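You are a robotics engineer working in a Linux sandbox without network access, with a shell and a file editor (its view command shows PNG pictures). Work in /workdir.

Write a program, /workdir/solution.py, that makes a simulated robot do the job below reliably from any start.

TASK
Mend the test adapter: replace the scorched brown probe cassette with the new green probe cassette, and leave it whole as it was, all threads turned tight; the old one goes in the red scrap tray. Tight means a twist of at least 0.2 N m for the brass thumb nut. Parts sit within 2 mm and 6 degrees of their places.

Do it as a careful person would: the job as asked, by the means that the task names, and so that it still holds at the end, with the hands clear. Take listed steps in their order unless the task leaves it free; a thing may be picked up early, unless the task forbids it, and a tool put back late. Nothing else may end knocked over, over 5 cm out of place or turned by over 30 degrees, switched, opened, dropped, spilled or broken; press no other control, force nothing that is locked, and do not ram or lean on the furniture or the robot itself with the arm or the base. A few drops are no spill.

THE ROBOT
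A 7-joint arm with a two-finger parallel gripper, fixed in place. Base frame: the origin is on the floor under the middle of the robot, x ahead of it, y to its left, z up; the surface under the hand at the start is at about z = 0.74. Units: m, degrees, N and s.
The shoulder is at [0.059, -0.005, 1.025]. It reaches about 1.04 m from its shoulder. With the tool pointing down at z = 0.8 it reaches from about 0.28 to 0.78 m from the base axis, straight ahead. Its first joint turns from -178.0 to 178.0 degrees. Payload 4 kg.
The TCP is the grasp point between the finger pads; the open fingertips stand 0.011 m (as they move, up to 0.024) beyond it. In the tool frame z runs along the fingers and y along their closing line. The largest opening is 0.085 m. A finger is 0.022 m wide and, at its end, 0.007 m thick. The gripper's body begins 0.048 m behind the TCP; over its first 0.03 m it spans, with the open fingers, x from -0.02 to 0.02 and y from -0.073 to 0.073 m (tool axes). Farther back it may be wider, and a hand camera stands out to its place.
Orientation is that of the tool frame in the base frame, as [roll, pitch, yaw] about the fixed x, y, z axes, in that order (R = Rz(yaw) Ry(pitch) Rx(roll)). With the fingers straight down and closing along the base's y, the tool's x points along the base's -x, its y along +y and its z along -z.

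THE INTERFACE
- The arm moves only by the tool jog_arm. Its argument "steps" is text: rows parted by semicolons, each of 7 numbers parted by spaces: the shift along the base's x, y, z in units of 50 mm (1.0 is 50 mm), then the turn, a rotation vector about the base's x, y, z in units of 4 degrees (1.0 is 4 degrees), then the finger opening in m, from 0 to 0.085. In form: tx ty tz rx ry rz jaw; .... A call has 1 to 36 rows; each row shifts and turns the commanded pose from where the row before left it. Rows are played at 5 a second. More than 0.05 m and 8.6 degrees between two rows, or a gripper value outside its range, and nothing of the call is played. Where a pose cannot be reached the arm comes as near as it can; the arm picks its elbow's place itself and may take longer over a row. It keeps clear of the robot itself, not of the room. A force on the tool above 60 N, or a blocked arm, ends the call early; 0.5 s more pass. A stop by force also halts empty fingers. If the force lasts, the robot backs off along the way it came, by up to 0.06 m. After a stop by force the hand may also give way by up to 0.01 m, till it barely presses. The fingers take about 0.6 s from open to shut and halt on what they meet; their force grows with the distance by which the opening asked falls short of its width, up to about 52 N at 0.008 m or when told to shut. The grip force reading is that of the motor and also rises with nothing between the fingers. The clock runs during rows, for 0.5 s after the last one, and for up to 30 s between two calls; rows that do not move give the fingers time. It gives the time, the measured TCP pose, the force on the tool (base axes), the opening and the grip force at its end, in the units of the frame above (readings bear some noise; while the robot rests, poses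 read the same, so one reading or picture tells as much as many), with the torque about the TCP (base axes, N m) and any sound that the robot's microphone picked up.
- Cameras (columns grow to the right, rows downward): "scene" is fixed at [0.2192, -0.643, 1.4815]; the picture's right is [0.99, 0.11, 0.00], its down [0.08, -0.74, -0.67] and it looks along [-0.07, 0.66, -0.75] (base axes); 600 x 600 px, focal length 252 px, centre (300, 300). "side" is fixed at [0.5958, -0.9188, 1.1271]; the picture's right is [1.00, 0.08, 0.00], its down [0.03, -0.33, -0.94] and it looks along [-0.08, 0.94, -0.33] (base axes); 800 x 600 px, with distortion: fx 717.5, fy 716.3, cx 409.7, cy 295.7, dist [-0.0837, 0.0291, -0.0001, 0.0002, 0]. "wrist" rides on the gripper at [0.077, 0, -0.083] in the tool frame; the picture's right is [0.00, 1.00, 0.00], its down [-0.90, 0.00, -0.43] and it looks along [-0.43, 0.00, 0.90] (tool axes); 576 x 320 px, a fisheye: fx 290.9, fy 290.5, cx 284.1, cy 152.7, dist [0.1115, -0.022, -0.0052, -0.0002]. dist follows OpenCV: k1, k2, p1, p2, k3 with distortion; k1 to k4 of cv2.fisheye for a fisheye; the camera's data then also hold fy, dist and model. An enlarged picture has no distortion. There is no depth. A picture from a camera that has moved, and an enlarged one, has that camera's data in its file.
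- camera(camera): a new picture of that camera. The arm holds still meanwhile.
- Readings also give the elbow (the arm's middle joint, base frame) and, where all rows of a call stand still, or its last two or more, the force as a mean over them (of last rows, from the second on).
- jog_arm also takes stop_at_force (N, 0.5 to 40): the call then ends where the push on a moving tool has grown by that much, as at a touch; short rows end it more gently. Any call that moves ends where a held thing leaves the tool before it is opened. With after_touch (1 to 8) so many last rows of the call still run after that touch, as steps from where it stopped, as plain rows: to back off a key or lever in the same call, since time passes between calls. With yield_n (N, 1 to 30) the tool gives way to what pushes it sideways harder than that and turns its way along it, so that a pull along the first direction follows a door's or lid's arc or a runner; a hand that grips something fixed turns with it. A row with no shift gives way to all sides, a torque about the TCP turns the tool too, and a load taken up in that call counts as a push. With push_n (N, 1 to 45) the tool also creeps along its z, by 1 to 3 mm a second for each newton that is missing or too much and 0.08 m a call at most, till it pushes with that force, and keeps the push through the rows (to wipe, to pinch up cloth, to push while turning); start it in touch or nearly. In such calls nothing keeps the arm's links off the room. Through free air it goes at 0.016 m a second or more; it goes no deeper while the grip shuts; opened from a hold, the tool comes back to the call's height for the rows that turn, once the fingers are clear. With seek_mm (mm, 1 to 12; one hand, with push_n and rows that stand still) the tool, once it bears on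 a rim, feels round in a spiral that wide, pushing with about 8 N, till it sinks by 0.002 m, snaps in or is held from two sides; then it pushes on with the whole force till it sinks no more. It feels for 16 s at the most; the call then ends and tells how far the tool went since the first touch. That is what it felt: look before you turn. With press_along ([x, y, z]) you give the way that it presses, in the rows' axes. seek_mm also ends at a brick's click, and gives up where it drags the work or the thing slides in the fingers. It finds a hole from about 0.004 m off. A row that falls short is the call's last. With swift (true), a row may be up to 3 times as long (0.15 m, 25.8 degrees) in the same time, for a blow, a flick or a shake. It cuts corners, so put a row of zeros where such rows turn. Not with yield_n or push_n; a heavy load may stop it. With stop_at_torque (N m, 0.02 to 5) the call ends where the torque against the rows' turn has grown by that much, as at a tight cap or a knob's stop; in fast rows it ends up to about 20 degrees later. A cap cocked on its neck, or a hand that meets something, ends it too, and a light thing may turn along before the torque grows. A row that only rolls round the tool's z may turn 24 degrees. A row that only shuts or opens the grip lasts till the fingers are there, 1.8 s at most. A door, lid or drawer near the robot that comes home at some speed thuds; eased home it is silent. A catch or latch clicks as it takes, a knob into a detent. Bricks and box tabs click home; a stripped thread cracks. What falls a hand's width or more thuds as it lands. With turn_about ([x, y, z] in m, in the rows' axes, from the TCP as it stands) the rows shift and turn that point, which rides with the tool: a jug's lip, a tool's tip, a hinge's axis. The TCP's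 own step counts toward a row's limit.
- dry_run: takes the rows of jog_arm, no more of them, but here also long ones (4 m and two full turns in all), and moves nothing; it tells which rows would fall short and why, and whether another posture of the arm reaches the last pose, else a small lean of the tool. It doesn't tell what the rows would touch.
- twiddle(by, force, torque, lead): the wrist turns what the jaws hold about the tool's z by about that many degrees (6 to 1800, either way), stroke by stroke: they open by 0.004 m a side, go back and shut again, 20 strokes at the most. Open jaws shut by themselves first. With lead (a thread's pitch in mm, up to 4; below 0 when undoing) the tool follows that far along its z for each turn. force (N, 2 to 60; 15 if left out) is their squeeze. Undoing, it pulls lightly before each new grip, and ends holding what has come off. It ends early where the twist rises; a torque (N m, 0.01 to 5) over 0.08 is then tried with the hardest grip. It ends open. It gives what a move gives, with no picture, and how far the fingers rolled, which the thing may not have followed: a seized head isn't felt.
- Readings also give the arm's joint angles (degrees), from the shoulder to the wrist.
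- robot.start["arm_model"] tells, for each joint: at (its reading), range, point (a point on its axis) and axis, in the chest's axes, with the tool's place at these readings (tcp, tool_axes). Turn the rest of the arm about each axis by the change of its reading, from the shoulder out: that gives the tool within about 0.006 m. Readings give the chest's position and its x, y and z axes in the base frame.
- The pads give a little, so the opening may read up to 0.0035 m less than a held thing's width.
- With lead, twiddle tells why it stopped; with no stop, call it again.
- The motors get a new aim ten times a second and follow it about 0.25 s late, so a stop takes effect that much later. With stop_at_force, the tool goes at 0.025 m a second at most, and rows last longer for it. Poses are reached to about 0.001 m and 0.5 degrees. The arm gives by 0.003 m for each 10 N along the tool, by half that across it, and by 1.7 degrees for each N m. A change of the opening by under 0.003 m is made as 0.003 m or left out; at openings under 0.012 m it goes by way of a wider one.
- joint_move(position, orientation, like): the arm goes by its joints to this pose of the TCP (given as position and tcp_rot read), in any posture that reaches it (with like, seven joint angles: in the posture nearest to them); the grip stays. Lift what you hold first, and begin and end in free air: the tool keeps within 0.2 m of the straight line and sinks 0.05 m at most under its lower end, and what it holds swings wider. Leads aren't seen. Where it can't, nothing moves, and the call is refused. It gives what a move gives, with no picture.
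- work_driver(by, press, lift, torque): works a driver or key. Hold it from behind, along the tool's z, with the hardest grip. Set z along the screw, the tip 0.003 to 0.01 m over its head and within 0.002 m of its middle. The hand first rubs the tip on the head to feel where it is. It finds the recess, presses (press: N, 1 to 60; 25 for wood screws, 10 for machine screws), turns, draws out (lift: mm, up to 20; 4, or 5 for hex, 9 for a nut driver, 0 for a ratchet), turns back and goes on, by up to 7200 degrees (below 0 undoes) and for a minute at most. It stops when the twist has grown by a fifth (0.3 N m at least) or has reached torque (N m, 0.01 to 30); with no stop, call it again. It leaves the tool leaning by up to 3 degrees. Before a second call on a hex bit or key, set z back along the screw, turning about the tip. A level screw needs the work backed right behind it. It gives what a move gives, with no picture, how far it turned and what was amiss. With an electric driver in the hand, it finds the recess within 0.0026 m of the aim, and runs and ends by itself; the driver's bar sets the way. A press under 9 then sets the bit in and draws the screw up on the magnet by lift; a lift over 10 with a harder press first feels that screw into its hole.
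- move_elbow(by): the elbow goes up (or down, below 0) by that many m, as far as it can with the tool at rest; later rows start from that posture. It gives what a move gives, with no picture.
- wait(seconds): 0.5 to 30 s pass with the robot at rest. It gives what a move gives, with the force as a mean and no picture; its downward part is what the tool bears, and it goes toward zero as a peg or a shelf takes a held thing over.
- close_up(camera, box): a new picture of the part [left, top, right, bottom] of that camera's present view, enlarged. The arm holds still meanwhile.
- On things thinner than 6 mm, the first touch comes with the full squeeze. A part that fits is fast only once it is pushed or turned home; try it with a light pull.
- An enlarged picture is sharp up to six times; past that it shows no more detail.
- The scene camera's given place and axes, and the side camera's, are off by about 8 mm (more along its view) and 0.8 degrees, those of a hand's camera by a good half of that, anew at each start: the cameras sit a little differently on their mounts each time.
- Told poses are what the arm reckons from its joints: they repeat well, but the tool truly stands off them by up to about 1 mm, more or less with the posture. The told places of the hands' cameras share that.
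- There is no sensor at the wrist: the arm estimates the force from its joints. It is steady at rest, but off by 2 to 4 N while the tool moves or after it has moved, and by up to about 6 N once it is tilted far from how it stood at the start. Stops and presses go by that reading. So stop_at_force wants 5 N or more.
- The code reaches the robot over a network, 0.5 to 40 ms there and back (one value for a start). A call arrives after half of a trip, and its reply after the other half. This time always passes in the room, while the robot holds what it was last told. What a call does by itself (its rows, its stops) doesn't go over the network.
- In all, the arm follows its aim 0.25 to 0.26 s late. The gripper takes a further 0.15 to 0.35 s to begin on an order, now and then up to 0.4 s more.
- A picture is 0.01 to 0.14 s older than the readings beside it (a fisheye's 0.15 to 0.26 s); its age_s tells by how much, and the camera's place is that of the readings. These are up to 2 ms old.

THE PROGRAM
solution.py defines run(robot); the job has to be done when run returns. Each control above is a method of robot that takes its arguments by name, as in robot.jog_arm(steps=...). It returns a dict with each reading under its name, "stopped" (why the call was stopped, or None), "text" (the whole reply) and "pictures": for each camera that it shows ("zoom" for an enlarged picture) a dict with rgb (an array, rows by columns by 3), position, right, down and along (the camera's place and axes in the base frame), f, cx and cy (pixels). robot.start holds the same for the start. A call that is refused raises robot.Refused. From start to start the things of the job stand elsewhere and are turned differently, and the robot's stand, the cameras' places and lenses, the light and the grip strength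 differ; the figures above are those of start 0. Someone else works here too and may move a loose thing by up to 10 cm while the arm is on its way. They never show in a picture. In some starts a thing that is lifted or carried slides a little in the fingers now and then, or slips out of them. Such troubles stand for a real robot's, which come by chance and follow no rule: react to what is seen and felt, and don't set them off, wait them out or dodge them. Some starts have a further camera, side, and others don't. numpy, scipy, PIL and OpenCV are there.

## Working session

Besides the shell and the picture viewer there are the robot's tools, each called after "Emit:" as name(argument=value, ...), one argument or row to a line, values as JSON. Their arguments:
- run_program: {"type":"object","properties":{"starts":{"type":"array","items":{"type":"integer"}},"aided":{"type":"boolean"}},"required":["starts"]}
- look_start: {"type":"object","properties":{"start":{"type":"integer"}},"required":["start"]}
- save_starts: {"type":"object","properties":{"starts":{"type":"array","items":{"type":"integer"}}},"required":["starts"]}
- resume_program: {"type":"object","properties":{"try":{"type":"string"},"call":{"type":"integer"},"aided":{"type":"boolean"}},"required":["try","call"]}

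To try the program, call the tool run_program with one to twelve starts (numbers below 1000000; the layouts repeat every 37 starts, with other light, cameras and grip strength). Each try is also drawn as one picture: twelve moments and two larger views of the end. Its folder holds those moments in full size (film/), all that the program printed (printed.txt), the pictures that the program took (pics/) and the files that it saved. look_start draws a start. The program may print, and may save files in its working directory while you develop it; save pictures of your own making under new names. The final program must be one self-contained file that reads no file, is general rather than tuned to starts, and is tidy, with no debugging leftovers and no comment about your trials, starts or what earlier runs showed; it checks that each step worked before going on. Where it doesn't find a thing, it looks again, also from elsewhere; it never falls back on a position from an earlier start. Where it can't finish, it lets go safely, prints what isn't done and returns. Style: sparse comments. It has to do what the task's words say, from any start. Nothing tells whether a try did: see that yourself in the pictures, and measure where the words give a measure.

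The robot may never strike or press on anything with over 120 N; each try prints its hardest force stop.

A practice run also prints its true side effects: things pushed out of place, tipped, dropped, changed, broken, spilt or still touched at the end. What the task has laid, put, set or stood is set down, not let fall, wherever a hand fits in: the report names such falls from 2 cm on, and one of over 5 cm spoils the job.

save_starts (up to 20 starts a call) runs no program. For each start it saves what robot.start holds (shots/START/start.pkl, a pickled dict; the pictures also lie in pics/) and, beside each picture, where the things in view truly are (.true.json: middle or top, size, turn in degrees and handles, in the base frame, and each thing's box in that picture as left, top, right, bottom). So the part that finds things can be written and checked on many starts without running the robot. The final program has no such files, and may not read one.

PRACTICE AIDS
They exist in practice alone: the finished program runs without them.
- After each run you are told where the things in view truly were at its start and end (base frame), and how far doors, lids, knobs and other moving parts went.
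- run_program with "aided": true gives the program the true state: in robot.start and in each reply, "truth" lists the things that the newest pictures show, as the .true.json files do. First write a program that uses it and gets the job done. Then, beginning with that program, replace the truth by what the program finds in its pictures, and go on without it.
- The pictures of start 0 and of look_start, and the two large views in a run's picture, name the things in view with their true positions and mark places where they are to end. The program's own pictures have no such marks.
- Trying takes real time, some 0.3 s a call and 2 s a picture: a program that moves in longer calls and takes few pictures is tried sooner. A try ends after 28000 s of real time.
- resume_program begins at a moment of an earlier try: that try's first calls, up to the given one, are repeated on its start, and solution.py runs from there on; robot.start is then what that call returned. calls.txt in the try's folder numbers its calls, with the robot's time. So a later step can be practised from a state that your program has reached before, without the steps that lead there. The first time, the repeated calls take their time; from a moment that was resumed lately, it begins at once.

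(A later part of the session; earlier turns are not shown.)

```bash
cd /workdir && cat build.sh && wc -l src/*.py && cat src/1_head.py src/2_shapes.py
```

```text
#!/bin/bash
cd /workdir
if [ "$1" = final ]; then cat src/*.py > solution.py
elif [ "$1" = stress ]; then cat src/*.py tail.py stress.py > solution.py; echo "_SEED, _P = $2, $3" >> solution.py
else cat src/*.py tail.py > solution.py; fi
python3 -m pyflakes solution.py 2>/dev/null; python3 -c "import ast;ast.parse(open('solution.py').read())" && wc -l solution.py
  128 src/1_head.py
  241 src/2_shapes.py
  338 src/3_view.py
  181 src/4_arm.py
  318 src/5_bench.py
  445 src/6_job.py
 1651 total
"""Replace the probe cassette of the test adapter.

The parts are found by their colours and measured by fitting their shapes to the edges in the wrist camera's
pictures. A pose is a 4 x 4 matrix in the base frame; a thing's origin is the middle of its underside.
"""
from collections import Counter, namedtuple
from contextlib import suppress
from functools import cached_property, partial
from itertools import product

import cv2
import numpy as np
from scipy import ndimage
from scipy.spatial.transform import Rotation

TABLE = 0.74
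X, Y, Z = np.eye(3)

# Heights over the adapter's foot, and the studs' distance from its middle.
DECK, FRAME_SEAT, NUT_SEAT, STUD_TIP, STUD_X = 0.034, 0.054, 0.064, 0.075, 0.066
THREAD, PITCH, TIGHT = 0.006, 0.001, 0.36


class Trouble(Exception):
    """A step did not work out."""


class NoWay(Trouble):
    """No pose of the hand serves."""


# ---------------------------------------------------------------- poses

def turn(vector):
    return cv2.Rodrigues(np.radians(np.asarray(vector, float)))[0]


def rotvec(R):
    return Rotation.from_matrix(R).as_rotvec(degrees=True)


def pose(p=(0, 0, 0), R=None):
    T = np.eye(4)
    T[:3, 3] = p
    if R is not None:
        T[:3, :3] = R
    return T


def apply(T, points):
    return np.asarray(points) @ T[:3, :3].T + T[:3, 3]


def shifted(T, by):
    return pose(T[:3, 3] + by, T[:3, :3])


def at_height(T, z):
    return pose(at(T[:3, 3], z), T[:3, :3])


def nudged(T, d):
    return T @ pose(d[:3], turn(d[3:6]))


def swung(T, vector, about):
    R = turn(vector)
    return pose(about + R @ (T[:3, 3] - about), R @ T[:3, :3])


def inv(T):
    return np.linalg.inv(T)


def unit(v):
    return v / (np.linalg.norm(v, axis=-1, keepdims=True) + 1e-12)


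def wrap(angle, period=360):
    return (angle + period / 2) % period - period / 2


def heading(angle):
    return turn(angle * Z) @ X


def between(a, b):
    return np.degrees(np.arccos(np.clip(a @ b, -1, 1)))


def yaw_of(T):
    return np.degrees(np.arctan2(T[1, 0], T[0, 0]))


def tilt_of(T):
    return between(T[:3, 2], Z)


def flat(p, yaw):
    return pose(p, turn(yaw * Z))


def at(p, z):
    return np.array([p[0], p[1], z])


def apart(A, B):
    return np.linalg.norm(A[:3, 3] - B[:3, 3])


def aside(A, B):
    return np.linalg.norm(A[:2, 3] - B[:2, 3])


def backed(T, by=0.025):
    return T @ pose(-by * Z)


def step(A, B):
    """The shift and the turn that lead from A to B."""
    return np.r_[B[:3, 3] - A[:3, 3], rotvec(B[:3, :3] @ A[:3, :3].T)]


def axes(y, z):
    """The rotation with this y axis, and its z axis as near to z as that allows."""
    x = unit(np.cross(y, z))
    return np.c_[x, y, np.cross(x, y)]


# ---------------------------------------------------------------- shapes

# The pads close along the y axis of `site`. Their tips come along its z, `bite` past it and nowhere past `limit`.
Grip = namedtuple('Grip', 'site width bite limit')


class Shape:
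    """Solids that hide and obstruct, edges to fit, spots that show the colour, and marks that look plain or busy.

    An edge point holds its place, tangent, outward direction, rounding, and whether it shows off the outline too.
    The spare grips are for a thing that lies where its usual ones find no room.
    """

    def __init__(self, colour=None, size=None):
        self.colour, self.size, self.solids, self.grips, self.spare_grips = colour, size, [], [], []
        self.edges, self.spots, self.marks = np.zeros((0, 11)), np.zeros((0, 3)), np.zeros((0, 4))

    @property
    def middle(self):
        return self.size[2] / 2 * Z

    def plate_grips(self, waist, bite, offsets):
        """Grips across the width, and across the thickness at the rim."""
        length, width, thickness = self.size
        across = [Grip(pose((x, 0, waist), axes(Y, -Z)), width, bite, waist - 0.002) for x in offsets]
        rim = [(x * X + k * (width / 2 - 0.005) * Y, -k * Y) for x in offsets for k in (-1, 1)]
        rim += [(k * (length / 2 - 0.005) * X, -k * X) for k in (-1, 1)]
        self.grips, self.spare_grips = across[:1], across[1:]
        self.spare_grips += [Grip(pose(p + self.middle, axes(Z, inward)), thickness, 0.004, 0.006) for p, inward in rim]

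    def edge(self, points, tangents, outward, radius, crease):
        rows = np.zeros((len(points), 11))
        rows[:, :3], rows[:, 3:6], rows[:, 6:9], rows[:, 9:] = points, tangents, outward, (radius, crease)
        self.edges = np.r_[self.edges, rows]

    def line(self, a, b, outward=0, radius=0.0, step=0.002, crease=False):
        a, b = np.array(a), np.array(b)
        n = max(2, round(np.linalg.norm(b - a) / step))
        self.edge(a + np.outer((np.arange(n) + 0.5) / n, b - a), unit(b - a), outward, radius, crease)

    def ring(self, x, z, radius, n, facing=0):
        out = np.array([heading(360 * i / n) for i in range(n)])
        self.edge((x, 0, z) + radius * out, np.cross(Z, out), unit(out + facing * Z) * abs(facing), 0, False)

    def block(self, lo, hi, fillet=0.0):
        lo, hi = np.minimum(lo, hi), np.maximum(lo, hi)
        self.solids.append((False, (lo + hi) / 2, (hi - lo) / 2, 0.0003 + 0.35 * fillet))

    def outline(self, lo, hi, fillet=0.0, step=0.003):
        middle, half = np.add(lo, hi) / 2, np.subtract(hi, lo) / 2 - fillet
        for (a, b, c), s, t in product(((X, Y, Z), (Y, Z, X), (Z, X, Y)), (-1, 1), (-1, 1)):
            side = s * b + t * c
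            self.line(middle + half * (side - a), middle + half * (side + a), unit(side), fillet, step, fillet < 0.002)

    def post(self, x, z0, z1, radius, flanks=True):
        self.solids.append((True, np.array([x, 0, (z0 + z1) / 2]), np.array([radius, radius, (z1 - z0) / 2]), 0.0003))
        for a, b in ((z0, z1), (z1, z0)) if flanks else ():
            self.line((x, 0, a), (x, 0, b), radius=radius)

    def paint(self, xs, ys, zs):
        self.spots = np.r_[self.spots, list(product(xs, ys, zs))]

    def add(self, other, offset):
        self.solids += [(is_round, middle + offset, half, slack) for is_round, middle, half, slack in other.solids]
        self.edges = np.r_[self.edges, other.edges + np.r_[offset, np.zeros(8)]]

    @cached_property
    def hull(self):
        corners = np.array(list(product((-1, 1), repeat=3)))
        rims = np.array([heading(a) + k * Z for a in range(0, 360, 30) for k in (-1, 1)])
        return np.vstack([middle + half * (rims if is_round else corners) for is_round, middle, half, _ in self.solids]
                         + [self.edges[::2, :3]])

    def lowest(self, T):
        return apply(T, self.hull)[:, 2].min()

    def resting(self, R, p, level):
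        """The pose turned by R with its middle over p and its lowest point on the level."""
        T = pose(at(p, 0) - R @ self.middle, R)
        return shifted(T, (level - self.lowest(T)) * Z)

    def hides(self, T, eye, points):
        local = inv(T)
        start = apply(local, eye)
        ray = apply(local, points) - start + 1e-12
        hidden = np.zeros(len(points), bool)
        for is_round, middle, half, slack in self.solids:
            o, h = start - middle, half - slack
            ends = np.array([(-h - o) / ray, (h - o) / ray])
            enter, leave = ends.min(0).max(1), ends.max(0).min(1)
            if is_round:
                a, b = (ray[:, :2] ** 2).sum(1), ray[:, :2] @ o[:2]
                root = np.sqrt(np.maximum(b * b - a * (o[:2] @ o[:2] - h[0] ** 2), 0))
                enter, leave = np.maximum(enter, (-b - root) / a), np.minimum(leave, (-b + root) / a)
            hidden |= (enter < leave) & (enter < 1) & (leave > 0)
        return hidden

    def distance(self, T, points):
        local = apply(inv(T), points)
        nearest = np.full(len(local), np.inf)
        for is_round, middle, half, _ in self.solids:
            out = np.abs(local - middle) - half
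            if is_round:
                out = np.c_[np.hypot(*(local - middle).T[:2]) - half[0], out[:, 2]]
            nearest = np.minimum(nearest, np.linalg.norm(np.maximum(out, 0), axis=1) + np.minimum(out.max(1), 0))
        return nearest

    def gap(self, T, other, other_T):
        return min(self.distance(T, apply(other_T, other.hull)).min(),
                   other.distance(other_T, apply(T, self.hull)).min())


def frame_shape():
    s = Shape('blue', (0.164, 0.054, 0.010))
    s.plate_grips(0.005, 0.003, (0, 0.03, -0.03, 0.06, -0.06))
    s.outline((-0.082, -0.027, 0), (0.082, 0.027, 0.010))
    s.outline((-0.034, -0.014, 0), (0.034, 0.014, 0.010))
    for k in (-1, 1):
        s.block((-0.082, k * 0.014, 0), (0.082, k * 0.027, 0.010))
        s.block((k * 0.034, -0.027, 0), (k * 0.082, 0.027, 0.010))
        s.ring(k * STUD_X, 0.010, 0.0033, 12)
        s.spare_grips.append(Grip(pose((0, k * 0.0205, 0.005), axes(Y, -Z)), 0.013, 0.003, 0.003))
    s.paint(np.linspace(-0.076, 0.076, 14), (-0.021, 0.021), (0.010,))
    s.paint((-0.045, 0.045), (-0.008, 0, 0.008), (0.010,))
    return s


def cassette_shape(colour):
    s = Shape(colour, (0.090, 0.048, 0.020))
    s.plate_grips(0.012, 0.006, (0, 0.025, -0.025))
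    s.block((-0.045, -0.024, 0), (0.045, 0.024, 0.020), 0.0013)
    s.outline((-0.045, -0.024, 0), (0.045, 0.024, 0.020), 0.0013, 0.0025)
    s.block((-0.029, -0.011, 0.019), (0.029, 0.011, 0.031))
    s.paint(np.linspace(-0.040, 0.040, 9), (-0.020, 0.020), (0.020,))
    s.paint((-0.040, 0.040), (-0.01, 0, 0.01), (0.020,))
    s.marks = np.array([(x, y, z, z > 0) for x in np.linspace(-0.025, 0.025, 11) for y in (-0.008, 0, 0.008)
                        for z in (0, 0.031)])
    return s


def nut_shape():
    s = Shape('brass', (0.025, 0.025, 0.016))
    s.grips = [Grip(pose(0.011 * Z, axes(heading(a), -Z)), 0.025, 0.008, 0.009) for a in range(0, 180, 15)]
    s.spare_grips = [Grip(pose(s.middle, axes(Z, k * X)), 0.016, 0.006, 0.009) for k in (-1, 1)]
    face, head, collar, bore = 0.0119, 0.0125, 0.0065, 0.0031
    s.post(0, 0.007, 0.015, head)
    s.post(0, 0.006, 0.016, face, False)
    s.post(0, 0, 0.006, collar)
    for z, radius, n in ((0.016, face, 36), (0.006, face, 36), (0.016, bore, 24), (0, bore, 24), (0, collar, 24)):
        s.ring(0, z, radius, n)
    s.paint((-0.006, 0, 0.006), (-0.006, 0.006), (0.006, 0.016))
    s.paint((-0.005, 0.005), (0,), (0,))
    s.spots = np.r_[s.spots, [at(head * heading(a), 0.011) for a in range(0, 360, 20)]]
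    s.marks = np.array([(*r * heading(a)[:2], 0.016, False) for r in (0.006, 0.0075, 0.009) for a in range(0, 360, 20)])
    return s


def adapter_shape():
    s = Shape('grey', (0.200, 0.120, DECK))
    s.block((-0.1, -0.06, 0), (0.1, 0.06, DECK), 0.003)
    s.outline((-0.1, -0.06, 0), (0.1, 0.06, DECK), 0.003, 0.005)
    for i in (-1, 1):
        s.post(i * STUD_X, DECK, FRAME_SEAT, 0.008)
        s.ring(i * STUD_X, FRAME_SEAT, 0.008, 16)
        s.post(i * STUD_X, FRAME_SEAT, STUD_TIP, 0.003, False)
    x0, x1, x2, y0, y1, y2, high, chamfer = 0.0333, 0.0453, 0.0503, 0.0123, 0.0243, 0.0293, DECK + 0.008, 0.002
    for i, j in product((-1, 1), repeat=2):
        m = np.array([i, j, 1])
        for z, inset in ((high - chamfer, 0), (high, chamfer)):
            s.block(m * (x0, y1 + inset, DECK), m * (x2, y2, z))
            s.block(m * (x1 + inset, y0, DECK), m * (x2, y2, z))
        for z, up, inset in ((DECK, -Z, 0), (high, Z, chamfer)):
            s.line(m * (x0, y2, z), m * (x2, y2, z), unit(j * Y + up))
            s.line(m * (x2, y0, z), m * (x2, y1, z), unit(i * X + up))
            s.line(m * (x0, y1 + inset, z), m * (x0, y2, z), unit(-i * X + up))
            s.line(m * (x1 + inset, y0, z), m * (x2, y0, z), unit(-j * Y + up))
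        s.line(m * (x0, y1, DECK), m * (x1 - 0.003, y1, DECK), unit(-j * Y - Z))
        s.line(m * (x1, y0, DECK), m * (x1, y1 - 0.003, DECK), unit(-i * X - Z))
    s.paint(np.linspace(-0.09, 0.09, 10), (-0.052, -0.04, 0.04, 0.052), (DECK,))
    return s


def tray_shape():
    hx, hy, h, fillet = 0.075, 0.055, 0.030, 0.002
    s = Shape('red', (2 * hx, 2 * hy, h))
    s.block((-hx, -hy, 0), (hx, hy, 0.004), fillet)
    for k in (-1, 1):
        s.block((-hx, k * (hy - 0.004), 0), (hx, k * hy, h), fillet)
        s.block((k * (hx - 0.004), -hy, 0), (k * hx, hy, h), fillet)
    s.outline((-hx, -hy, 0), (hx, hy, h), fillet, 0.004)
    s.paint(np.linspace(-0.06, 0.06, 7), np.linspace(-0.04, 0.04, 5), (0.004,))
    return s


def fingertip(opening):
    """How far the fingertips stand beyond the TCP; they swing on links."""
    return 0.0105 + np.sqrt(0.05715 ** 2 - (opening / 2 - 0.0049) ** 2) - 0.043


def hand_shape(opening, margin=0.0, whole=True):
    s, y, tip, m = Shape(), opening / 2, fingertip(opening), margin
    for k in (-1, 1):
        s.block((-0.011 - m, k * (y - m), tip - 0.040), (0.011 + m, k * (y + 0.007 + m), tip + m))
        s.block((-0.011 - m, k * y, tip - 0.045), (0.011 + m, k * (y + 0.014 + m), tip - 0.012))
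        s.block((-0.019 - m, k * (y + 0.001), tip - 0.070), (0.019 + m, k * (y + 0.031 + m), tip - 0.038))
    s.block((-0.020, -y - 0.031, -0.100), (0.020, y + 0.031, -0.050))
    s.block((-0.038, -0.045, -0.200), (0.038, 0.045, -0.065))
    if whole:
        s.block((0.058, -0.02, -0.190), (0.100, 0.02, -0.080))
        s.block((-0.066, -0.02, -0.135), (-0.030, 0.02, -0.088))
        s.post(0, -0.350, -0.150, 0.048, False)
    return s


HAND_HULL = np.r_[hand_shape(0.0).hull, hand_shape(0.085).hull]
NUTS = ('nut1', 'nut2')
SHAPES = {'adapter': adapter_shape(), 'frame': frame_shape(), 'old': cassette_shape('brown'),
          'new': cassette_shape('green'), 'nut1': nut_shape(), 'nut2': nut_shape(), 'tray': tray_shape()}
SEATS = {'old': pose(DECK * Z), 'new': pose(DECK * Z), 'frame': pose(FRAME_SEAT * Z),
         'nut1': pose((STUD_X, 0, NUT_SEAT)), 'nut2': pose((-STUD_X, 0, NUT_SEAT))}
LABELS = {'adapter': 'test adapter', 'frame': 'clamping frame', 'old': 'brown cassette', 'new': 'green cassette',
          'nut1': 'thumb nut', 'nut2': 'thumb nut', 'tray': 'scrap tray'}

# The ways in which a thing may lie, as turns from upright.
UPRIGHT = [0 * X]
ASKEW = [k * a for k in (8, -8, 18, -18, 30, -30) for a in (X, Y)] + [k * X for k in (42, -42, 55, -55, 70, -70, 90)]
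TOPPLED = [k * X for k in (180, -90, 160, -160, 130, -130)] + [k * Y for k in (165, -165, 45, -45, 90, -90)]
TUMBLED = [180 * X, *(k * heading(a) for k in (90, 47, 20, 68, 113, 135, 160) for a in range(0, 360, 15))]
TILTS = {'frame': UPRIGHT + ASKEW, **dict.fromkeys(('old', 'new'), UPRIGHT + TOPPLED + ASKEW),
         **dict.fromkeys(NUTS, UPRIGHT + TUMBLED)}


def assembly_shape(parts):
    """The adapter with these parts in their seats."""
    s = Shape('grey', SHAPES['adapter'].size)
    s.add(SHAPES['adapter'], np.zeros(3))
    s.spots = SHAPES['adapter'].spots
    for name in parts:
        s.add(SHAPES[name], SEATS[name][:3, 3])
    return s
```

```bash
cd /workdir && cat src/3_view.py
```

```text
# ---------------------------------------------------------------- pictures

# Hue from, hue to, least saturation, most saturation, least brightness.
GLARE = (-60, 300, 0, 0.2, 0.96)
COLOURS = {'table': [(166, 201, 0.16, 1, 0.15)], 'blue': [(204, 240, 0.3, 1, 0.12)], 'green': [(95, 162, 0.2, 1, 0.12)],
           'brown': [(13, 38, 0.25, 1, 0.1)], 'red': [(-20, 13, 0.25, 1, 0.2)], 'grey': [(-60, 300, 0, 0.33, 0.25)],
           'brass': [(38, 80, 0.12, 1, 0.25), (25, 80, 0.12, 1, 0.85), (38, 105, 0.5, 1, 0.1), GLARE], 'glare': [GLARE]}


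class View:
    """A picture with its camera; mount corrects the camera's told place."""

    def __init__(self, picture, mount=np.zeros(6), hand=None):
        self.picture, self.mount, self.hand = picture, mount, hand
        u, _, vt = np.linalg.svd(np.array([picture[k] for k in ('right', 'down', 'along')], float).T)
        self.told = pose(picture['position'], u @ vt)
        self.focal = np.array([picture['f'], picture.get('fy', picture['f'])])
        self.centre = np.array([picture['cx'], picture['cy']])
        self.size = np.array(picture['rgb'].shape[1::-1])
        self.rgb = cv2.GaussianBlur(np.asarray(picture['rgb'], np.float32), (0, 0), 0.7)
        self.hsv = cv2.cvtColor(self.rgb / 255, cv2.COLOR_RGB2HSV)
        self.masks = {}

    @property
    def camera(self):
        return nudged(self.told, self.mount)

    @property
    def eye(self):
        return self.camera[:3, 3]

    def spread(self, angle):
        """A ray's distance from the picture's centre, in focal lengths."""
        k = self.picture.get('dist')
        if self.picture.get('model') == 'fisheye':
            return angle * (1 + sum(c * angle ** (2 * i + 2) for i, c in enumerate(k[:4])))
        r = np.tan(angle)
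        return r if k is None else r * (1 + k[0] * r ** 2 + k[1] * r ** 4)

    def project(self, points):
        q = apply(inv(self.camera), np.atleast_2d(points))
        angle = np.minimum(np.arctan2(np.hypot(q[:, 0], q[:, 1]), q[:, 2]), 1.35)
        return unit(q[:, :2]) * self.spread(angle)[:, None] * self.focal + self.centre

    def mask(self, colour):
        if colour not in self.masks:
            h, s, v = wrap(self.hsv[..., 0] - 120) + 120, self.hsv[..., 1], self.hsv[..., 2]
            self.masks[colour] = np.any([(h >= h0) & (h <= h1) & (s >= s0) & (s <= s1) & (v >= v0)
                                         for h0, h1, s0, s1, v0 in COLOURS[colour]], axis=0)
        return self.masks[colour]

    def blank(self, shape, T):
        """Takes a thing out of its colour's mask."""
        outline = cv2.convexHull(np.int32(self.project(apply(T, shape.hull))))
        inside = cv2.fillConvexPoly(np.zeros(self.size[::-1], np.uint8), outline, 1)
        self.mask(shape.colour)[ndimage.binary_dilation(inside, iterations=3)] = False

    @cached_property
    def busy(self):
        change = np.hypot(*np.gradient(cv2.GaussianBlur(self.rgb, (0, 0), 1), axis=(0, 1))).max(2)
        return ndimage.maximum_filter(change / (ndimage.uniform_filter(self.rgb.max(2), 11) + 40) > 0.02, 3)

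    def sees(self, points, things=()):
        uv = self.project(points)
        seen = ((uv > 3) & (uv < self.size - 4)).all(1)
        for shape, T in [*things, *([self.hand] if self.hand else [])]:
            seen[seen] = ~shape.hides(T, self.eye, points[seen])
        return seen

    def pixels(self, points):
        return tuple(np.clip(np.round(self.project(points)).astype(int), 0, self.size - 1).T[::-1])

    def shows(self, colour, points):
        return self.mask(colour)[self.pixels(points)]


class Edges:
    """The visible edges of a shape, with the picture's contrast across each of them."""
    STEP = 0.5

    def __init__(self, view, shape, T, others, span):
        p, t, out, radius, crease = np.split(shape.edges, [3, 6, 9, 10], axis=1)
        ray = unit(p - apply(inv(T), view.eye))
        across = np.cross(t, ray)
        side = unit(across)
        facing = (side * out).sum(1, keepdims=True)
        rim = (np.abs(facing) > 0.707) | ~out.any(1, keepdims=True)
        p = p + radius * np.where(rim, np.where(facing < 0, -side, side), out)
        keep = (rim | (crease > 0))[:, 0] & (np.linalg.norm(across, axis=1) > 0.25)
        keep[keep] = view.sees(apply(T, p[keep]), [(shape, T), *others])
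        self.view, self.points, self.count = view, p[keep], int(keep.sum())
        self.lengthwise = np.abs(t[keep, 0]) > 0.7
        if not self.count:
            return
        self.uv = view.project(apply(T, self.points))
        along = unit(view.project(apply(T, self.points + 1e-4 * t[keep])) - self.uv)
        self.normal = along[:, ::-1] * [1, -1]
        self.offsets = np.arange(-span - 1, span + 1.01, self.STEP)
        grid = self.uv[:, None] + self.offsets[:, None] * self.normal[:, None]
        profile = sum(cv2.remap(view.rgb, (grid + k * along[:, None]).astype(np.float32), None, cv2.INTER_LINEAR,
                                borderMode=cv2.BORDER_REPLICATE) for k in (-1.5, 0, 1.5)) / 3
        change = ndimage.gaussian_filter1d(profile, 1.3, axis=1, order=1) / self.STEP
        change /= ndimage.uniform_filter1d(profile, 21, axis=1) + 40
        self.contrast = np.linalg.norm(change - 0.6 * change.mean(2, keepdims=True), axis=2)

    def displacement(self, T):
        return ((self.view.project(apply(T, self.points)) - self.uv) * self.normal).sum(1)

    def peaks(self):
        c = self.contrast
        crest = (c[:, 1:-1] >= c[:, :-2]) & (c[:, 1:-1] > c[:, 2:])
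        crest &= c[:, 1:-1] > 0.25 * ndimage.maximum_filter1d(c, 13, axis=1)[:, 1:-1]
        return np.pad(crest * np.clip((c[:, 1:-1] - 0.012) / 0.04, 0, 1), ((0, 0), (1, 1)))

    def match(self, span):
        """The offset of the picture's edge from each modelled one, and its weight."""
        peaks, rows = self.peaks(), np.arange(self.count)
        merit = peaks * np.sqrt(self.contrast) * np.exp(-0.5 * (self.offsets / (0.6 * span)) ** 2)
        i = np.clip(merit.argmax(1), 1, len(self.offsets) - 2)
        a, b, c = (self.contrast[rows, i + k] for k in (-1, 0, 1))
        fine = np.clip(0.5 * (a - c) / np.minimum(a - 2 * b + c, -1e-9), -1, 1)
        return self.offsets[i] + fine * self.STEP, peaks[rows, i]


STEPS = np.array([1e-4] * 3 + [0.05] * 3)

# How far a pose is expected to stray along and about its own axes.
FREE = np.array([0.01, 0.01, 0.01, 10, 10, 10])
LEVEL = np.array([0.005, 0.005, 1e-5, 0.001, 0.001, 3])
STILL = np.array([0.0005, 0.0005, 0.0005, 1, 1, 1])
AXIAL = np.array([0.0001, 0.0001, 0.003, 0.1, 0.1, 0.1])


def solve(residual, steps, slack, sofar, weight, scale):
    """One robust least-squares step."""
    r0 = residual(np.zeros(len(steps)))
    J = np.array([(residual(d) - r0) / d.sum() for d in np.diag(steps)]).T
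    x = np.zeros(len(steps))
    for k in (2, 1.5, 1, 1):
        w = 0.5 * weight / (1 + ((r0 + J @ x) / (k * scale)) ** 2) ** 2
        x = np.linalg.solve(J.T @ (J * w[:, None]) + np.diag(slack ** -2.0), -J.T @ (w * r0) - sofar / slack ** 2)
    return x


def slide(view, shape, T, others, reach):
    """The level shift and turn that lays most modelled edges on edges of the picture."""
    per_m = view.focal[0] / np.linalg.norm(T[:3, 3] - view.eye)
    e = Edges(view, shape, T, others, min(80, int(2 * reach * per_m) + 3))
    if e.count < 10:
        return T

    def moved(d):
        return shifted(swung(T, np.degrees(2 * d[2] / shape.size[0]) * Z, T[:3, 3]), (d[0], d[1], 0))

    grain = max(reach / 9, 1 / per_m)
    near = ndimage.gaussian_filter1d(e.peaks(), 1.2 * grain * per_m, axis=1)
    J = np.array([e.displacement(moved(d)) / 1e-4 for d in 1e-4 * np.eye(3)])
    shifts = np.arange(-round(reach / grain), round(reach / grain) + 1) * grain
    turns = shifts[np.abs(shifts) <= min(0.7 * reach, 0.1 * abs(shape.size[0] - shape.size[1]) + 1e-9)]
    trials = np.array(np.meshgrid(shifts, shifts, turns)).reshape(3, -1).T
    index = np.clip(np.round((trials @ J - e.offsets[0]) / e.STEP).astype(int), 0, len(e.offsets) - 1)
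    merit = near[np.arange(e.count), index].sum(1) * (1 - 0.03 * np.linalg.norm(trials, axis=1) / reach)
    return moved(trials[merit.argmax()])


def fit(view, shape, T, others, slack, spans=(6, 4, 3, 2)):
    """Refines a pose on the picture's edges."""
    sofar = np.zeros(6)
    for span in spans:
        e = Edges(view, shape, T, others, span)
        if not e.count:
            break
        offset, weight = e.match(span)
        d = solve(lambda d: e.displacement(nudged(T, d)) - offset, STEPS, slack, sofar, weight, 0.4 * span)
        T, sofar = nudged(T, d), sofar + d
    return T


def agreement(view, shape, T, others):
    """How well the picture bears the pose out, up to 1: the share of edges found, less any lack of colour."""
    e = Edges(view, shape, T, others, 2)
    if e.count < max(15, 0.1 * len(shape.edges)):
        return 0.0
    offset, weight = e.match(2)
    spots = apply(T, shape.spots)
    spots = spots[view.sees(spots, [(shape, T), *others])]
    colour = (view.shows(shape.colour, spots) | view.shows('glare', spots)).mean() if len(spots) else 0.5
    found = (np.abs(offset) < 1.3) & (weight > 0.2)
    groups = [g for g in (found[e.lengthwise], found[~e.lengthwise]) if len(g)]
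    return np.average([g.mean() for g in groups], weights=[min(len(g), 20) for g in groups]) - max(0, 0.5 - colour)


def overlap(view, shape, T, others):
    """How well the shape's outline takes in its colour and leaves out the ground, up to 1."""
    middle, radius = apply(T, shape.middle), 0.65 * np.linalg.norm(shape.size)
    ray = unit(middle - view.eye)
    points = middle + grid((0, 0), radius, radius / 16, 0).reshape(-1, 3) @ axes(unit(np.cross(X, ray)), ray).T
    points = points[view.sees(points - 0.25 * shape.size[1] * ray, others)]
    inside, own = shape.hides(T, view.eye, 2 * points - view.eye), view.shows(shape.colour, points)
    ground = np.any([view.shows(colour, points) for colour in ('table', 'grey', 'blue')], axis=0) & ~own
    return (inside & own).sum() / max((inside & ground).sum() + own.sum(), 1)


def likeness(view, shape, T, others):
    """A stricter agreement, to tell the ways apart in which a thing may lie."""
    marks = apply(T, shape.marks[:, :3])
    seen = view.sees(marks, [(shape, T), *others])
    wrong = (view.busy[view.pixels(marks[seen])] != shape.marks[seen, 3]).sum() / max(seen.sum(), 10)
    wrong *= min(1, 2 * abs(unit(T[:3, 3] - view.eye) @ T[:3, 2])) ** 2
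    support = min([shape.lowest(T) - TABLE] + [max(0, shape.gap(T, *other)) for other in others])
    looks = agreement(view, shape, T, others) + overlap(view, shape, T, others) - 0.5 * wrong
    return looks / 2 - 20 * max(0, abs(support) - 0.0015)


def merge(views, poses, depth):
    """The pose that those of the views agree on; depth is the weight of what a view tells along its sight line."""
    rays = [unit(T[:3, 3] - view.eye) for view, T in zip(views, poses)]
    weights = [np.eye(3) - (1 - depth) * np.outer(ray, ray) for ray in rays]
    place = np.linalg.solve(sum(weights), sum(W @ T[:3, 3] for W, T in zip(weights, poses)))
    return pose(place, Rotation.from_matrix([T[:3, :3] for T in poses]).mean().as_matrix())


def best_fit(views, shape, guesses, others, slack, reach=0.0, enough=0.85, judge=agreement):
    """The best agreement that one of the guesses comes to, and its pose. In a near tie the earlier guess wins."""
    best = (-1.0, None)
    for T in guesses:
        if reach:
            T = merge(views, [slide(view, shape, T, others, reach) for view in views], 0.01)
        poses = [fit(view, shape, T, others, slack) for view in views]
        score = np.mean([judge(view, shape, S, others) for view, S in zip(views, poses)])
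        score -= 50 * max(0, apart(poses[0], poses[-1]) - 0.004)
        score -= 0.01 * max(0, between(poses[0][:3, 2], poses[-1][:3, 2]) - 8)
        if score > best[0] + 0.02:
            best = (score, merge(views, poses, 0.1))
        if score >= enough:
            break
    return best


COMPASS = np.array([heading(a)[:2] for a in range(0, 360, 15)]).T


def extent_of(view, shape, middle):
    """How far the patch of the shape's colour round a point reaches in each direction of the picture."""
    mask = ndimage.binary_opening(view.mask(shape.colour), iterations=2)
    radius = view.focal[0] * (0.5 * np.linalg.norm(shape.size) + 0.004) / np.linalg.norm(middle - view.eye)
    labels, count = ndimage.label(mask)
    v, u = np.nonzero(mask)
    uv, label = np.c_[u, v], labels[v, u]
    near = np.bincount(label, np.linalg.norm(uv - view.project(middle), axis=1) < radius, count + 1)
    uv = uv[(near > np.maximum(0.1 * near.max(), 0.6 * np.bincount(label, None, count + 1)))[label]]
    return (uv @ COMPASS).max(0) if len(uv) else None


def cover(views, extents, shape, T, others, slack):
    """Moves a pose till the shape's outline has these extents."""
    rim = shape.edges[:, :3] + shape.edges[:, 9:10] * shape.edges[:, 6:9]
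    for scale in (80, 40, 20, 10, 6, 4, 4) if shape.size[0] > 0.05 else (20, 8, 4):
        seen = [rim[view.sees(apply(T, rim), others * (scale < 20))] for view in views]
        if min(map(len, seen)) == 0:
            break

        def residual(d):
            return np.ravel([(view.project(apply(nudged(T, d), points)) @ COMPASS).max(0) - extent
                             for view, points, extent in zip(views, seen, extents)])

        T = nudged(T, solve(residual, STEPS, slack, np.zeros(6), 0.1, scale))
    return T


def find_pose(views, name, rough, others):
    """How a loose part lies, whichever way up, and how well the views bear that out."""
    shape = SHAPES[name]
    extents = [extent_of(view, shape, apply(rough, shape.middle)) for view in views]
    if any(extent is None for extent in extents):
        return 0, rough
    rounded = name in NUTS
    guesses = [cover(views, extents, shape, swung(rough, rough[:3, :3] @ tilt, apply(rough, shape.middle)), others,
                     FREE * (3, 3, 3, *[0.03 if rounded else 0.7] * 3)) for tilt in TILTS[name]]
    guesses[2:] = sorted(guesses[2:], key=lambda T: -sum(overlap(view, shape, T, others) for view in views))[:30]
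    return best_fit(views, shape, guesses, others, FREE * (0.25 if rounded else 1), 0, 0.93, likeness)


def grid(middle, extent, cell, z):
    ticks = np.arange(-round(extent / cell), round(extent / cell) + 1) * cell
    x, y = np.meshgrid(middle[0] + ticks, middle[1] + ticks, indexing='ij')
    return np.dstack([x, y, np.full(x.shape, z)])


def patches(views, shape, middle, extent, levels):
    """Level poses at which the views show a patch of the shape's colour and outline, the clearest first."""
    cell, margin, stencils, found = 0.003, max(0.012, shape.size[1] / 3), {}, []
    below = grid((0, 0), np.hypot(*shape.size[:2]) / 2 + margin, cell, -0.001)
    for yaw in range(0, 180, 6 if shape.size[0] > shape.size[1] else 180):
        inside = shape.hides(flat((0, 0, 0), yaw), 10 * Z, below.reshape(-1, 3)).reshape(below.shape[:2])
        ring = (cell * ndimage.distance_transform_edt(~inside) <= margin) & ~inside
        stencils[yaw] = np.float32(inside / inside.sum() - ring / ring.sum())
    for level in levels:
        plane = grid(middle, extent, cell, level + shape.size[2] / 2)
        points = plane.reshape(-1, 3)
        seen = np.array([view.sees(points) for view in views])
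        shown = seen & [view.shows(shape.colour, points) for view in views]
        share = np.float32(shown.sum(0) / np.maximum(seen.sum(0), 1)).reshape(plane.shape[:2])
        scores = np.array([cv2.filter2D(share, -1, s, borderType=cv2.BORDER_CONSTANT) for s in stencils.values()])
        best = scores.max(0)
        for i, j in np.argwhere((best > 0.25) & (best == ndimage.maximum_filter(best, 9))):
            found.append((best[i, j], flat(at(plane[i, j], level), list(stencils)[scores[:, i, j].argmax()])))
    distinct = []
    for _, T in sorted(found, key=lambda f: -f[0]):
        if all(aside(T, other) > shape.size[0] for other in distinct):
            distinct.append(T)
    return distinct


def find_mount(views, shape, seeming, T):
    """The wrist camera's mount and the shape's pose on the table that explain all the views.

    A turn of the camera about the tool's z is hard to tell from a turn of the shape, so it gets little slack.
    """
    tool_axes = views[0].told[:3, :3].T @ views[0].hand[1][:3, :3]
    slack = np.r_[LEVEL * (4, 4, 1, 1, 1, 4), 0.008, 0.008, 0.008, 0.8, 0.8, 0.04]
    sofar = np.zeros(12)
    for scales in ((100, 30, 10, 3), (1.5,), (0.8,), (0.8,)):
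        sets = [Edges(view, shape, S, [], 3) for view, S in zip(views, seeming)]
        offset, weight = np.concatenate([e.match(3) for e in sets], axis=1)

        def residual(d):
            for view in views:
                view.mount = ((sofar + d)[6:].reshape(2, 3) @ tool_axes.T).ravel()
            return np.concatenate([e.displacement(nudged(T, d)) for e in sets]) - offset

        for scale in scales:
            d = solve(residual, np.r_[STEPS, STEPS], slack, sofar, weight, scale)
            T, sofar = nudged(T, d), sofar + d
        residual(np.zeros(12))
        seeming = [fit(view, shape, T, [], FREE, (4, 3)) for view in views]
    return views[0].mount, T
```

```bash
cd /workdir && cat src/4_arm.py
```

```text
# ---------------------------------------------------------------- the arm

OPEN, CLEAR, WRIST_EYE = 0.085, TABLE + 0.095, (0.077, 0, -0.083)
MAST = 95  # Past this azimuth the arm comes near the robot's own mast.
RESOLUTION = np.array([0.0007] * 3 + [0.35] * 3)


class Arm:
    """The tool's measured pose T and commanded pose aim.

    It moves in polar terms round the first joint: radius, azimuth, height, roll, and leans about two axes.
    """

    def __init__(self, robot):
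        model = robot.start['arm_model']
        base, shoulder, _, elbow, _, wrist, _ = np.array(model['point'])
        links = [elbow - shoulder, wrist - elbow, model['tcp'] - wrist]
        self.robot, self.jaw, self.load, self.cramped = robot, OPEN, np.zeros((0, 3)), False
        self.shoulder = at(base, shoulder[2]) + robot.start['chest position']
        self.upper, self.fore, self.hand = np.linalg.norm(links, axis=1)
        self.read(robot.start)
        self.aim, self.fence, self.ahead = self.T, np.zeros((2, 0)), 0.0

    def read(self, reply):
        """Takes the readings; tells why the call ended early, if it did."""
        self.T = pose(reply['position'], Rotation.from_euler('xyz', reply['tcp_rot'], degrees=True).as_matrix())
        self.opening, self.joints = reply['gripper_width'], reply['joint angles']
        short = any(key.startswith('out of reach') for key in reply)
        self.cramped |= short
        return reply['stopped'] or 'the arm falls short' * short

    def bearing(self, p):
        """The radius and azimuth of a point, or of an array of them."""
        x, y = p[..., 0] - self.shoulder[0], p[..., 1] - self.shoulder[1]
        return np.hypot(x, y), np.degrees(np.arctan2(y, x))

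    def polar(self, T):
        radius, azimuth = self.bearing(T[:3, 3])
        R = turn(-azimuth * Z) @ T[:3, :3]
        lean = unit(np.cross(-Z, R[:, 2])) * between(-Z, R[:, 2])
        return np.array([radius, azimuth, T[2, 3], yaw_of(turn(-lean) @ R), lean[0], lean[1]])

    def posed(self, radius, azimuth, z, roll=0, sideways=0, inward=0):
        R = turn(azimuth * Z) @ turn((sideways, inward, 0)) @ turn(roll * Z) @ turn(180 * X)
        return pose(at(self.shoulder, z) + radius * heading(azimuth), R)

    def reaches(self, T):
        to_wrist = apply(T, -self.hand * Z) - self.shoulder
        d, radius = np.linalg.norm(to_wrist), self.bearing(T[:3, 3])[0]
        if not 0.28 < d < self.upper + self.fore - 0.006 or np.hypot(*to_wrist[:2]) < 0.2 or radius < 0.29:
            return False
        bend = np.degrees(np.arccos((d * d + self.fore ** 2 - self.upper ** 2) / (2 * d * self.fore)))
        return between(turn(bend * unit(np.cross(Z, to_wrist))) @ unit(to_wrist), T[:3, 2]) < 108

    def headroom(self, T):
        """How far the hand and its load are over everything on the table."""
        return apply(T, np.r_[HAND_HULL, self.load])[:, 2].min() - CLEAR

    def aloft(self, T):
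        """The pose raised clear of the things, and moved in or out as far as the reach needs."""
        T = shifted(T, max(0, -self.headroom(T)) * Z)
        outward = 0.003 * heading(self.bearing(T[:3, 3])[1])
        return next(filter(self.reaches, (shifted(T, k * outward) for k in sorted(range(-20, 60), key=abs))), T)

    def play(self, steps, force=None):
        """Plays the steps and comes to rest. Tells whether they ran without a touch."""
        guard = {'stop_at_force': force} if force else {}
        rows = [' '.join('%.5f' % v for v in (*row[:3] / 0.05, *row[3:] / 4, self.jaw))
                for row in (*steps, np.zeros(6), np.zeros(6))]
        for i in range(0, len(rows), 36):
            stopped = self.read(self.robot.jog_arm(steps='; '.join(rows[i:i + 36]), **guard))
            if force and 'as much as was asked' in stopped:
                return False
            if stopped:
                self.aim = self.T
                raise Trouble(stopped)
        return True

    def steps_to(self, T, pace, high):
        a, b = self.polar(self.aim), self.polar(T)
        a[3] = self.joints[6] + wrap(a[3] - self.joints[6])
        if abs(wrap(b[3] - a[3])) < 5:
            b[3] = a[3] + wrap(b[3] - a[3])
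        count = 1 + int(abs(b[3] - a[3]) / 20)
        while True:
            way = [self.posed(*c) for c in np.linspace(a, b, count + 1)[1:-1]]
            way = [self.aim, *(map(self.aloft, way) if high else way), T]
            steps = [step(A, B) for A, B in zip(way, way[1:])]
            excess = (np.linalg.norm(np.reshape(steps, (-1, 2, 3)), axis=2) / (pace, 8)).max()
            if excess <= 1 or count > 150:
                return steps
            count = int(np.ceil(count * excess))

    def go(self, T, pace=0.03, force=None, high=False):
        arrived = self.play(self.steps_to(T, pace, high), force)
        way = step(self.aim, T)
        if not arrived:
            way *= step(self.aim, self.T)[:3] @ way[:3] / max(way[:3] @ way[:3], 1e-6)
        self.aim = pose(self.aim[:3, 3] + way[:3], turn(way[3:]) @ self.aim[:3, :3])
        return arrived

    def settle(self):
        """Corrects what the tool is off its aim by, as far as the arm's resolution allows."""
        corrections = np.zeros(6)
        for _ in range(3):
            error = step(self.T, self.aim)
            error[np.abs(error) < RESOLUTION] = 0
            if not error.any() or np.abs(error / RESOLUTION).max() > 15:
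                break
            self.play([error])
            corrections += error
        if np.abs(step(self.T, self.aim) / RESOLUTION).max() > 4:
            self.play([-corrections / 4] * 4)
            self.aim, self.cramped = self.T, True
            raise Trouble('the arm does not get there')

    def creep(self, T, pace=0.004, force=8):
        """Goes toward T till something is in the way, which a second push must confirm. Tells whether it arrived."""
        for k in range(8):
            before = self.T
            if self.go(T, pace, force):
                return True
            if k and apart(before, self.T) < 0.0008:
                break
        return False

    def over(self, T):
        """Where the last stretch to T begins: straight above it with a load, else back along the fingers."""
        return shifted(T, 0.025 * Z) if len(self.load) else backed(T)

    def rise(self):
        for way_up in (self.over, self.aloft):
            T = way_up(self.aim)
            if self.headroom(self.aim) < -0.002 and self.reaches(T) and not self.creep(T, 0.005, 12):
                raise Trouble('the hand is caught')

    def descend(self, T):
        """Comes down on T from aloft; tells whether it arrived."""
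        self.go(self.aloft(self.over(T)))
        self.settle()
        return all(self.creep(P, 0.005) for P in (self.over(T), T) if P[2, 3] < self.aim[2, 3])

    def travel(self, T, jaw=None):
        """Goes up, and round on the near side of the fence to the pose aloft over T."""
        self.rise()
        if jaw is not None and not len(self.load):
            self.jaw = jaw
        if self.cramped or abs(wrap(self.joints[6] - self.polar(self.aim)[3])) > 30 and not len(self.load):
            self.home()
        a, b = self.polar(self.aim), self.polar(self.aloft(T))
        radii, azimuths = self.fence
        safe = max(0.42, radii[np.abs(2 * azimuths - a[1] - b[1]) < abs(a[1] - b[1]) + 2].min(initial=1))
        for end in (a, b) if abs(a[1] - b[1]) > 6 or abs(a[3] - b[3]) > 20 else ():
            if end[0] > safe + 0.005:
                self.go(self.aloft(self.posed(safe, *end[1:])), high=True)
        self.go(self.aloft(T), high=True)
        self.settle()

    def grip(self, jaw):
        self.jaw = jaw
        self.play([np.zeros(6)])

    def home(self):
        """Takes up a plain posture, high over the near side of the table."""
        radius, azimuth, z, *turns = self.polar(self.aim)
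        with suppress(Trouble):
            self.go(self.aloft(self.posed(min(radius, 0.45), azimuth, max(z, TABLE + 0.31), *turns)))
        p = self.posed(0.42, self.ahead, TABLE + 0.31)[:3, 3]
        self.cramped = False
        stopped = self.read(self.robot.joint_move(position=p.tolist(), orientation=[180, 0, self.ahead],
                                                  like=[self.ahead, 15, 0, 90, 0, 75, 0]))
        self.aim = self.T
        if stopped:
            raise Trouble(stopped)

    def twiddle(self, by, torque):
        stopped = self.read(self.robot.twiddle(by=float(np.clip(by, -1800, 1800)), force=15, torque=torque,
                                               lead=float(np.sign(by) * PITCH * 1000)))
        self.aim, self.jaw = self.T, 0 if 'still held' in stopped else min(OPEN, self.opening)
        return stopped
```

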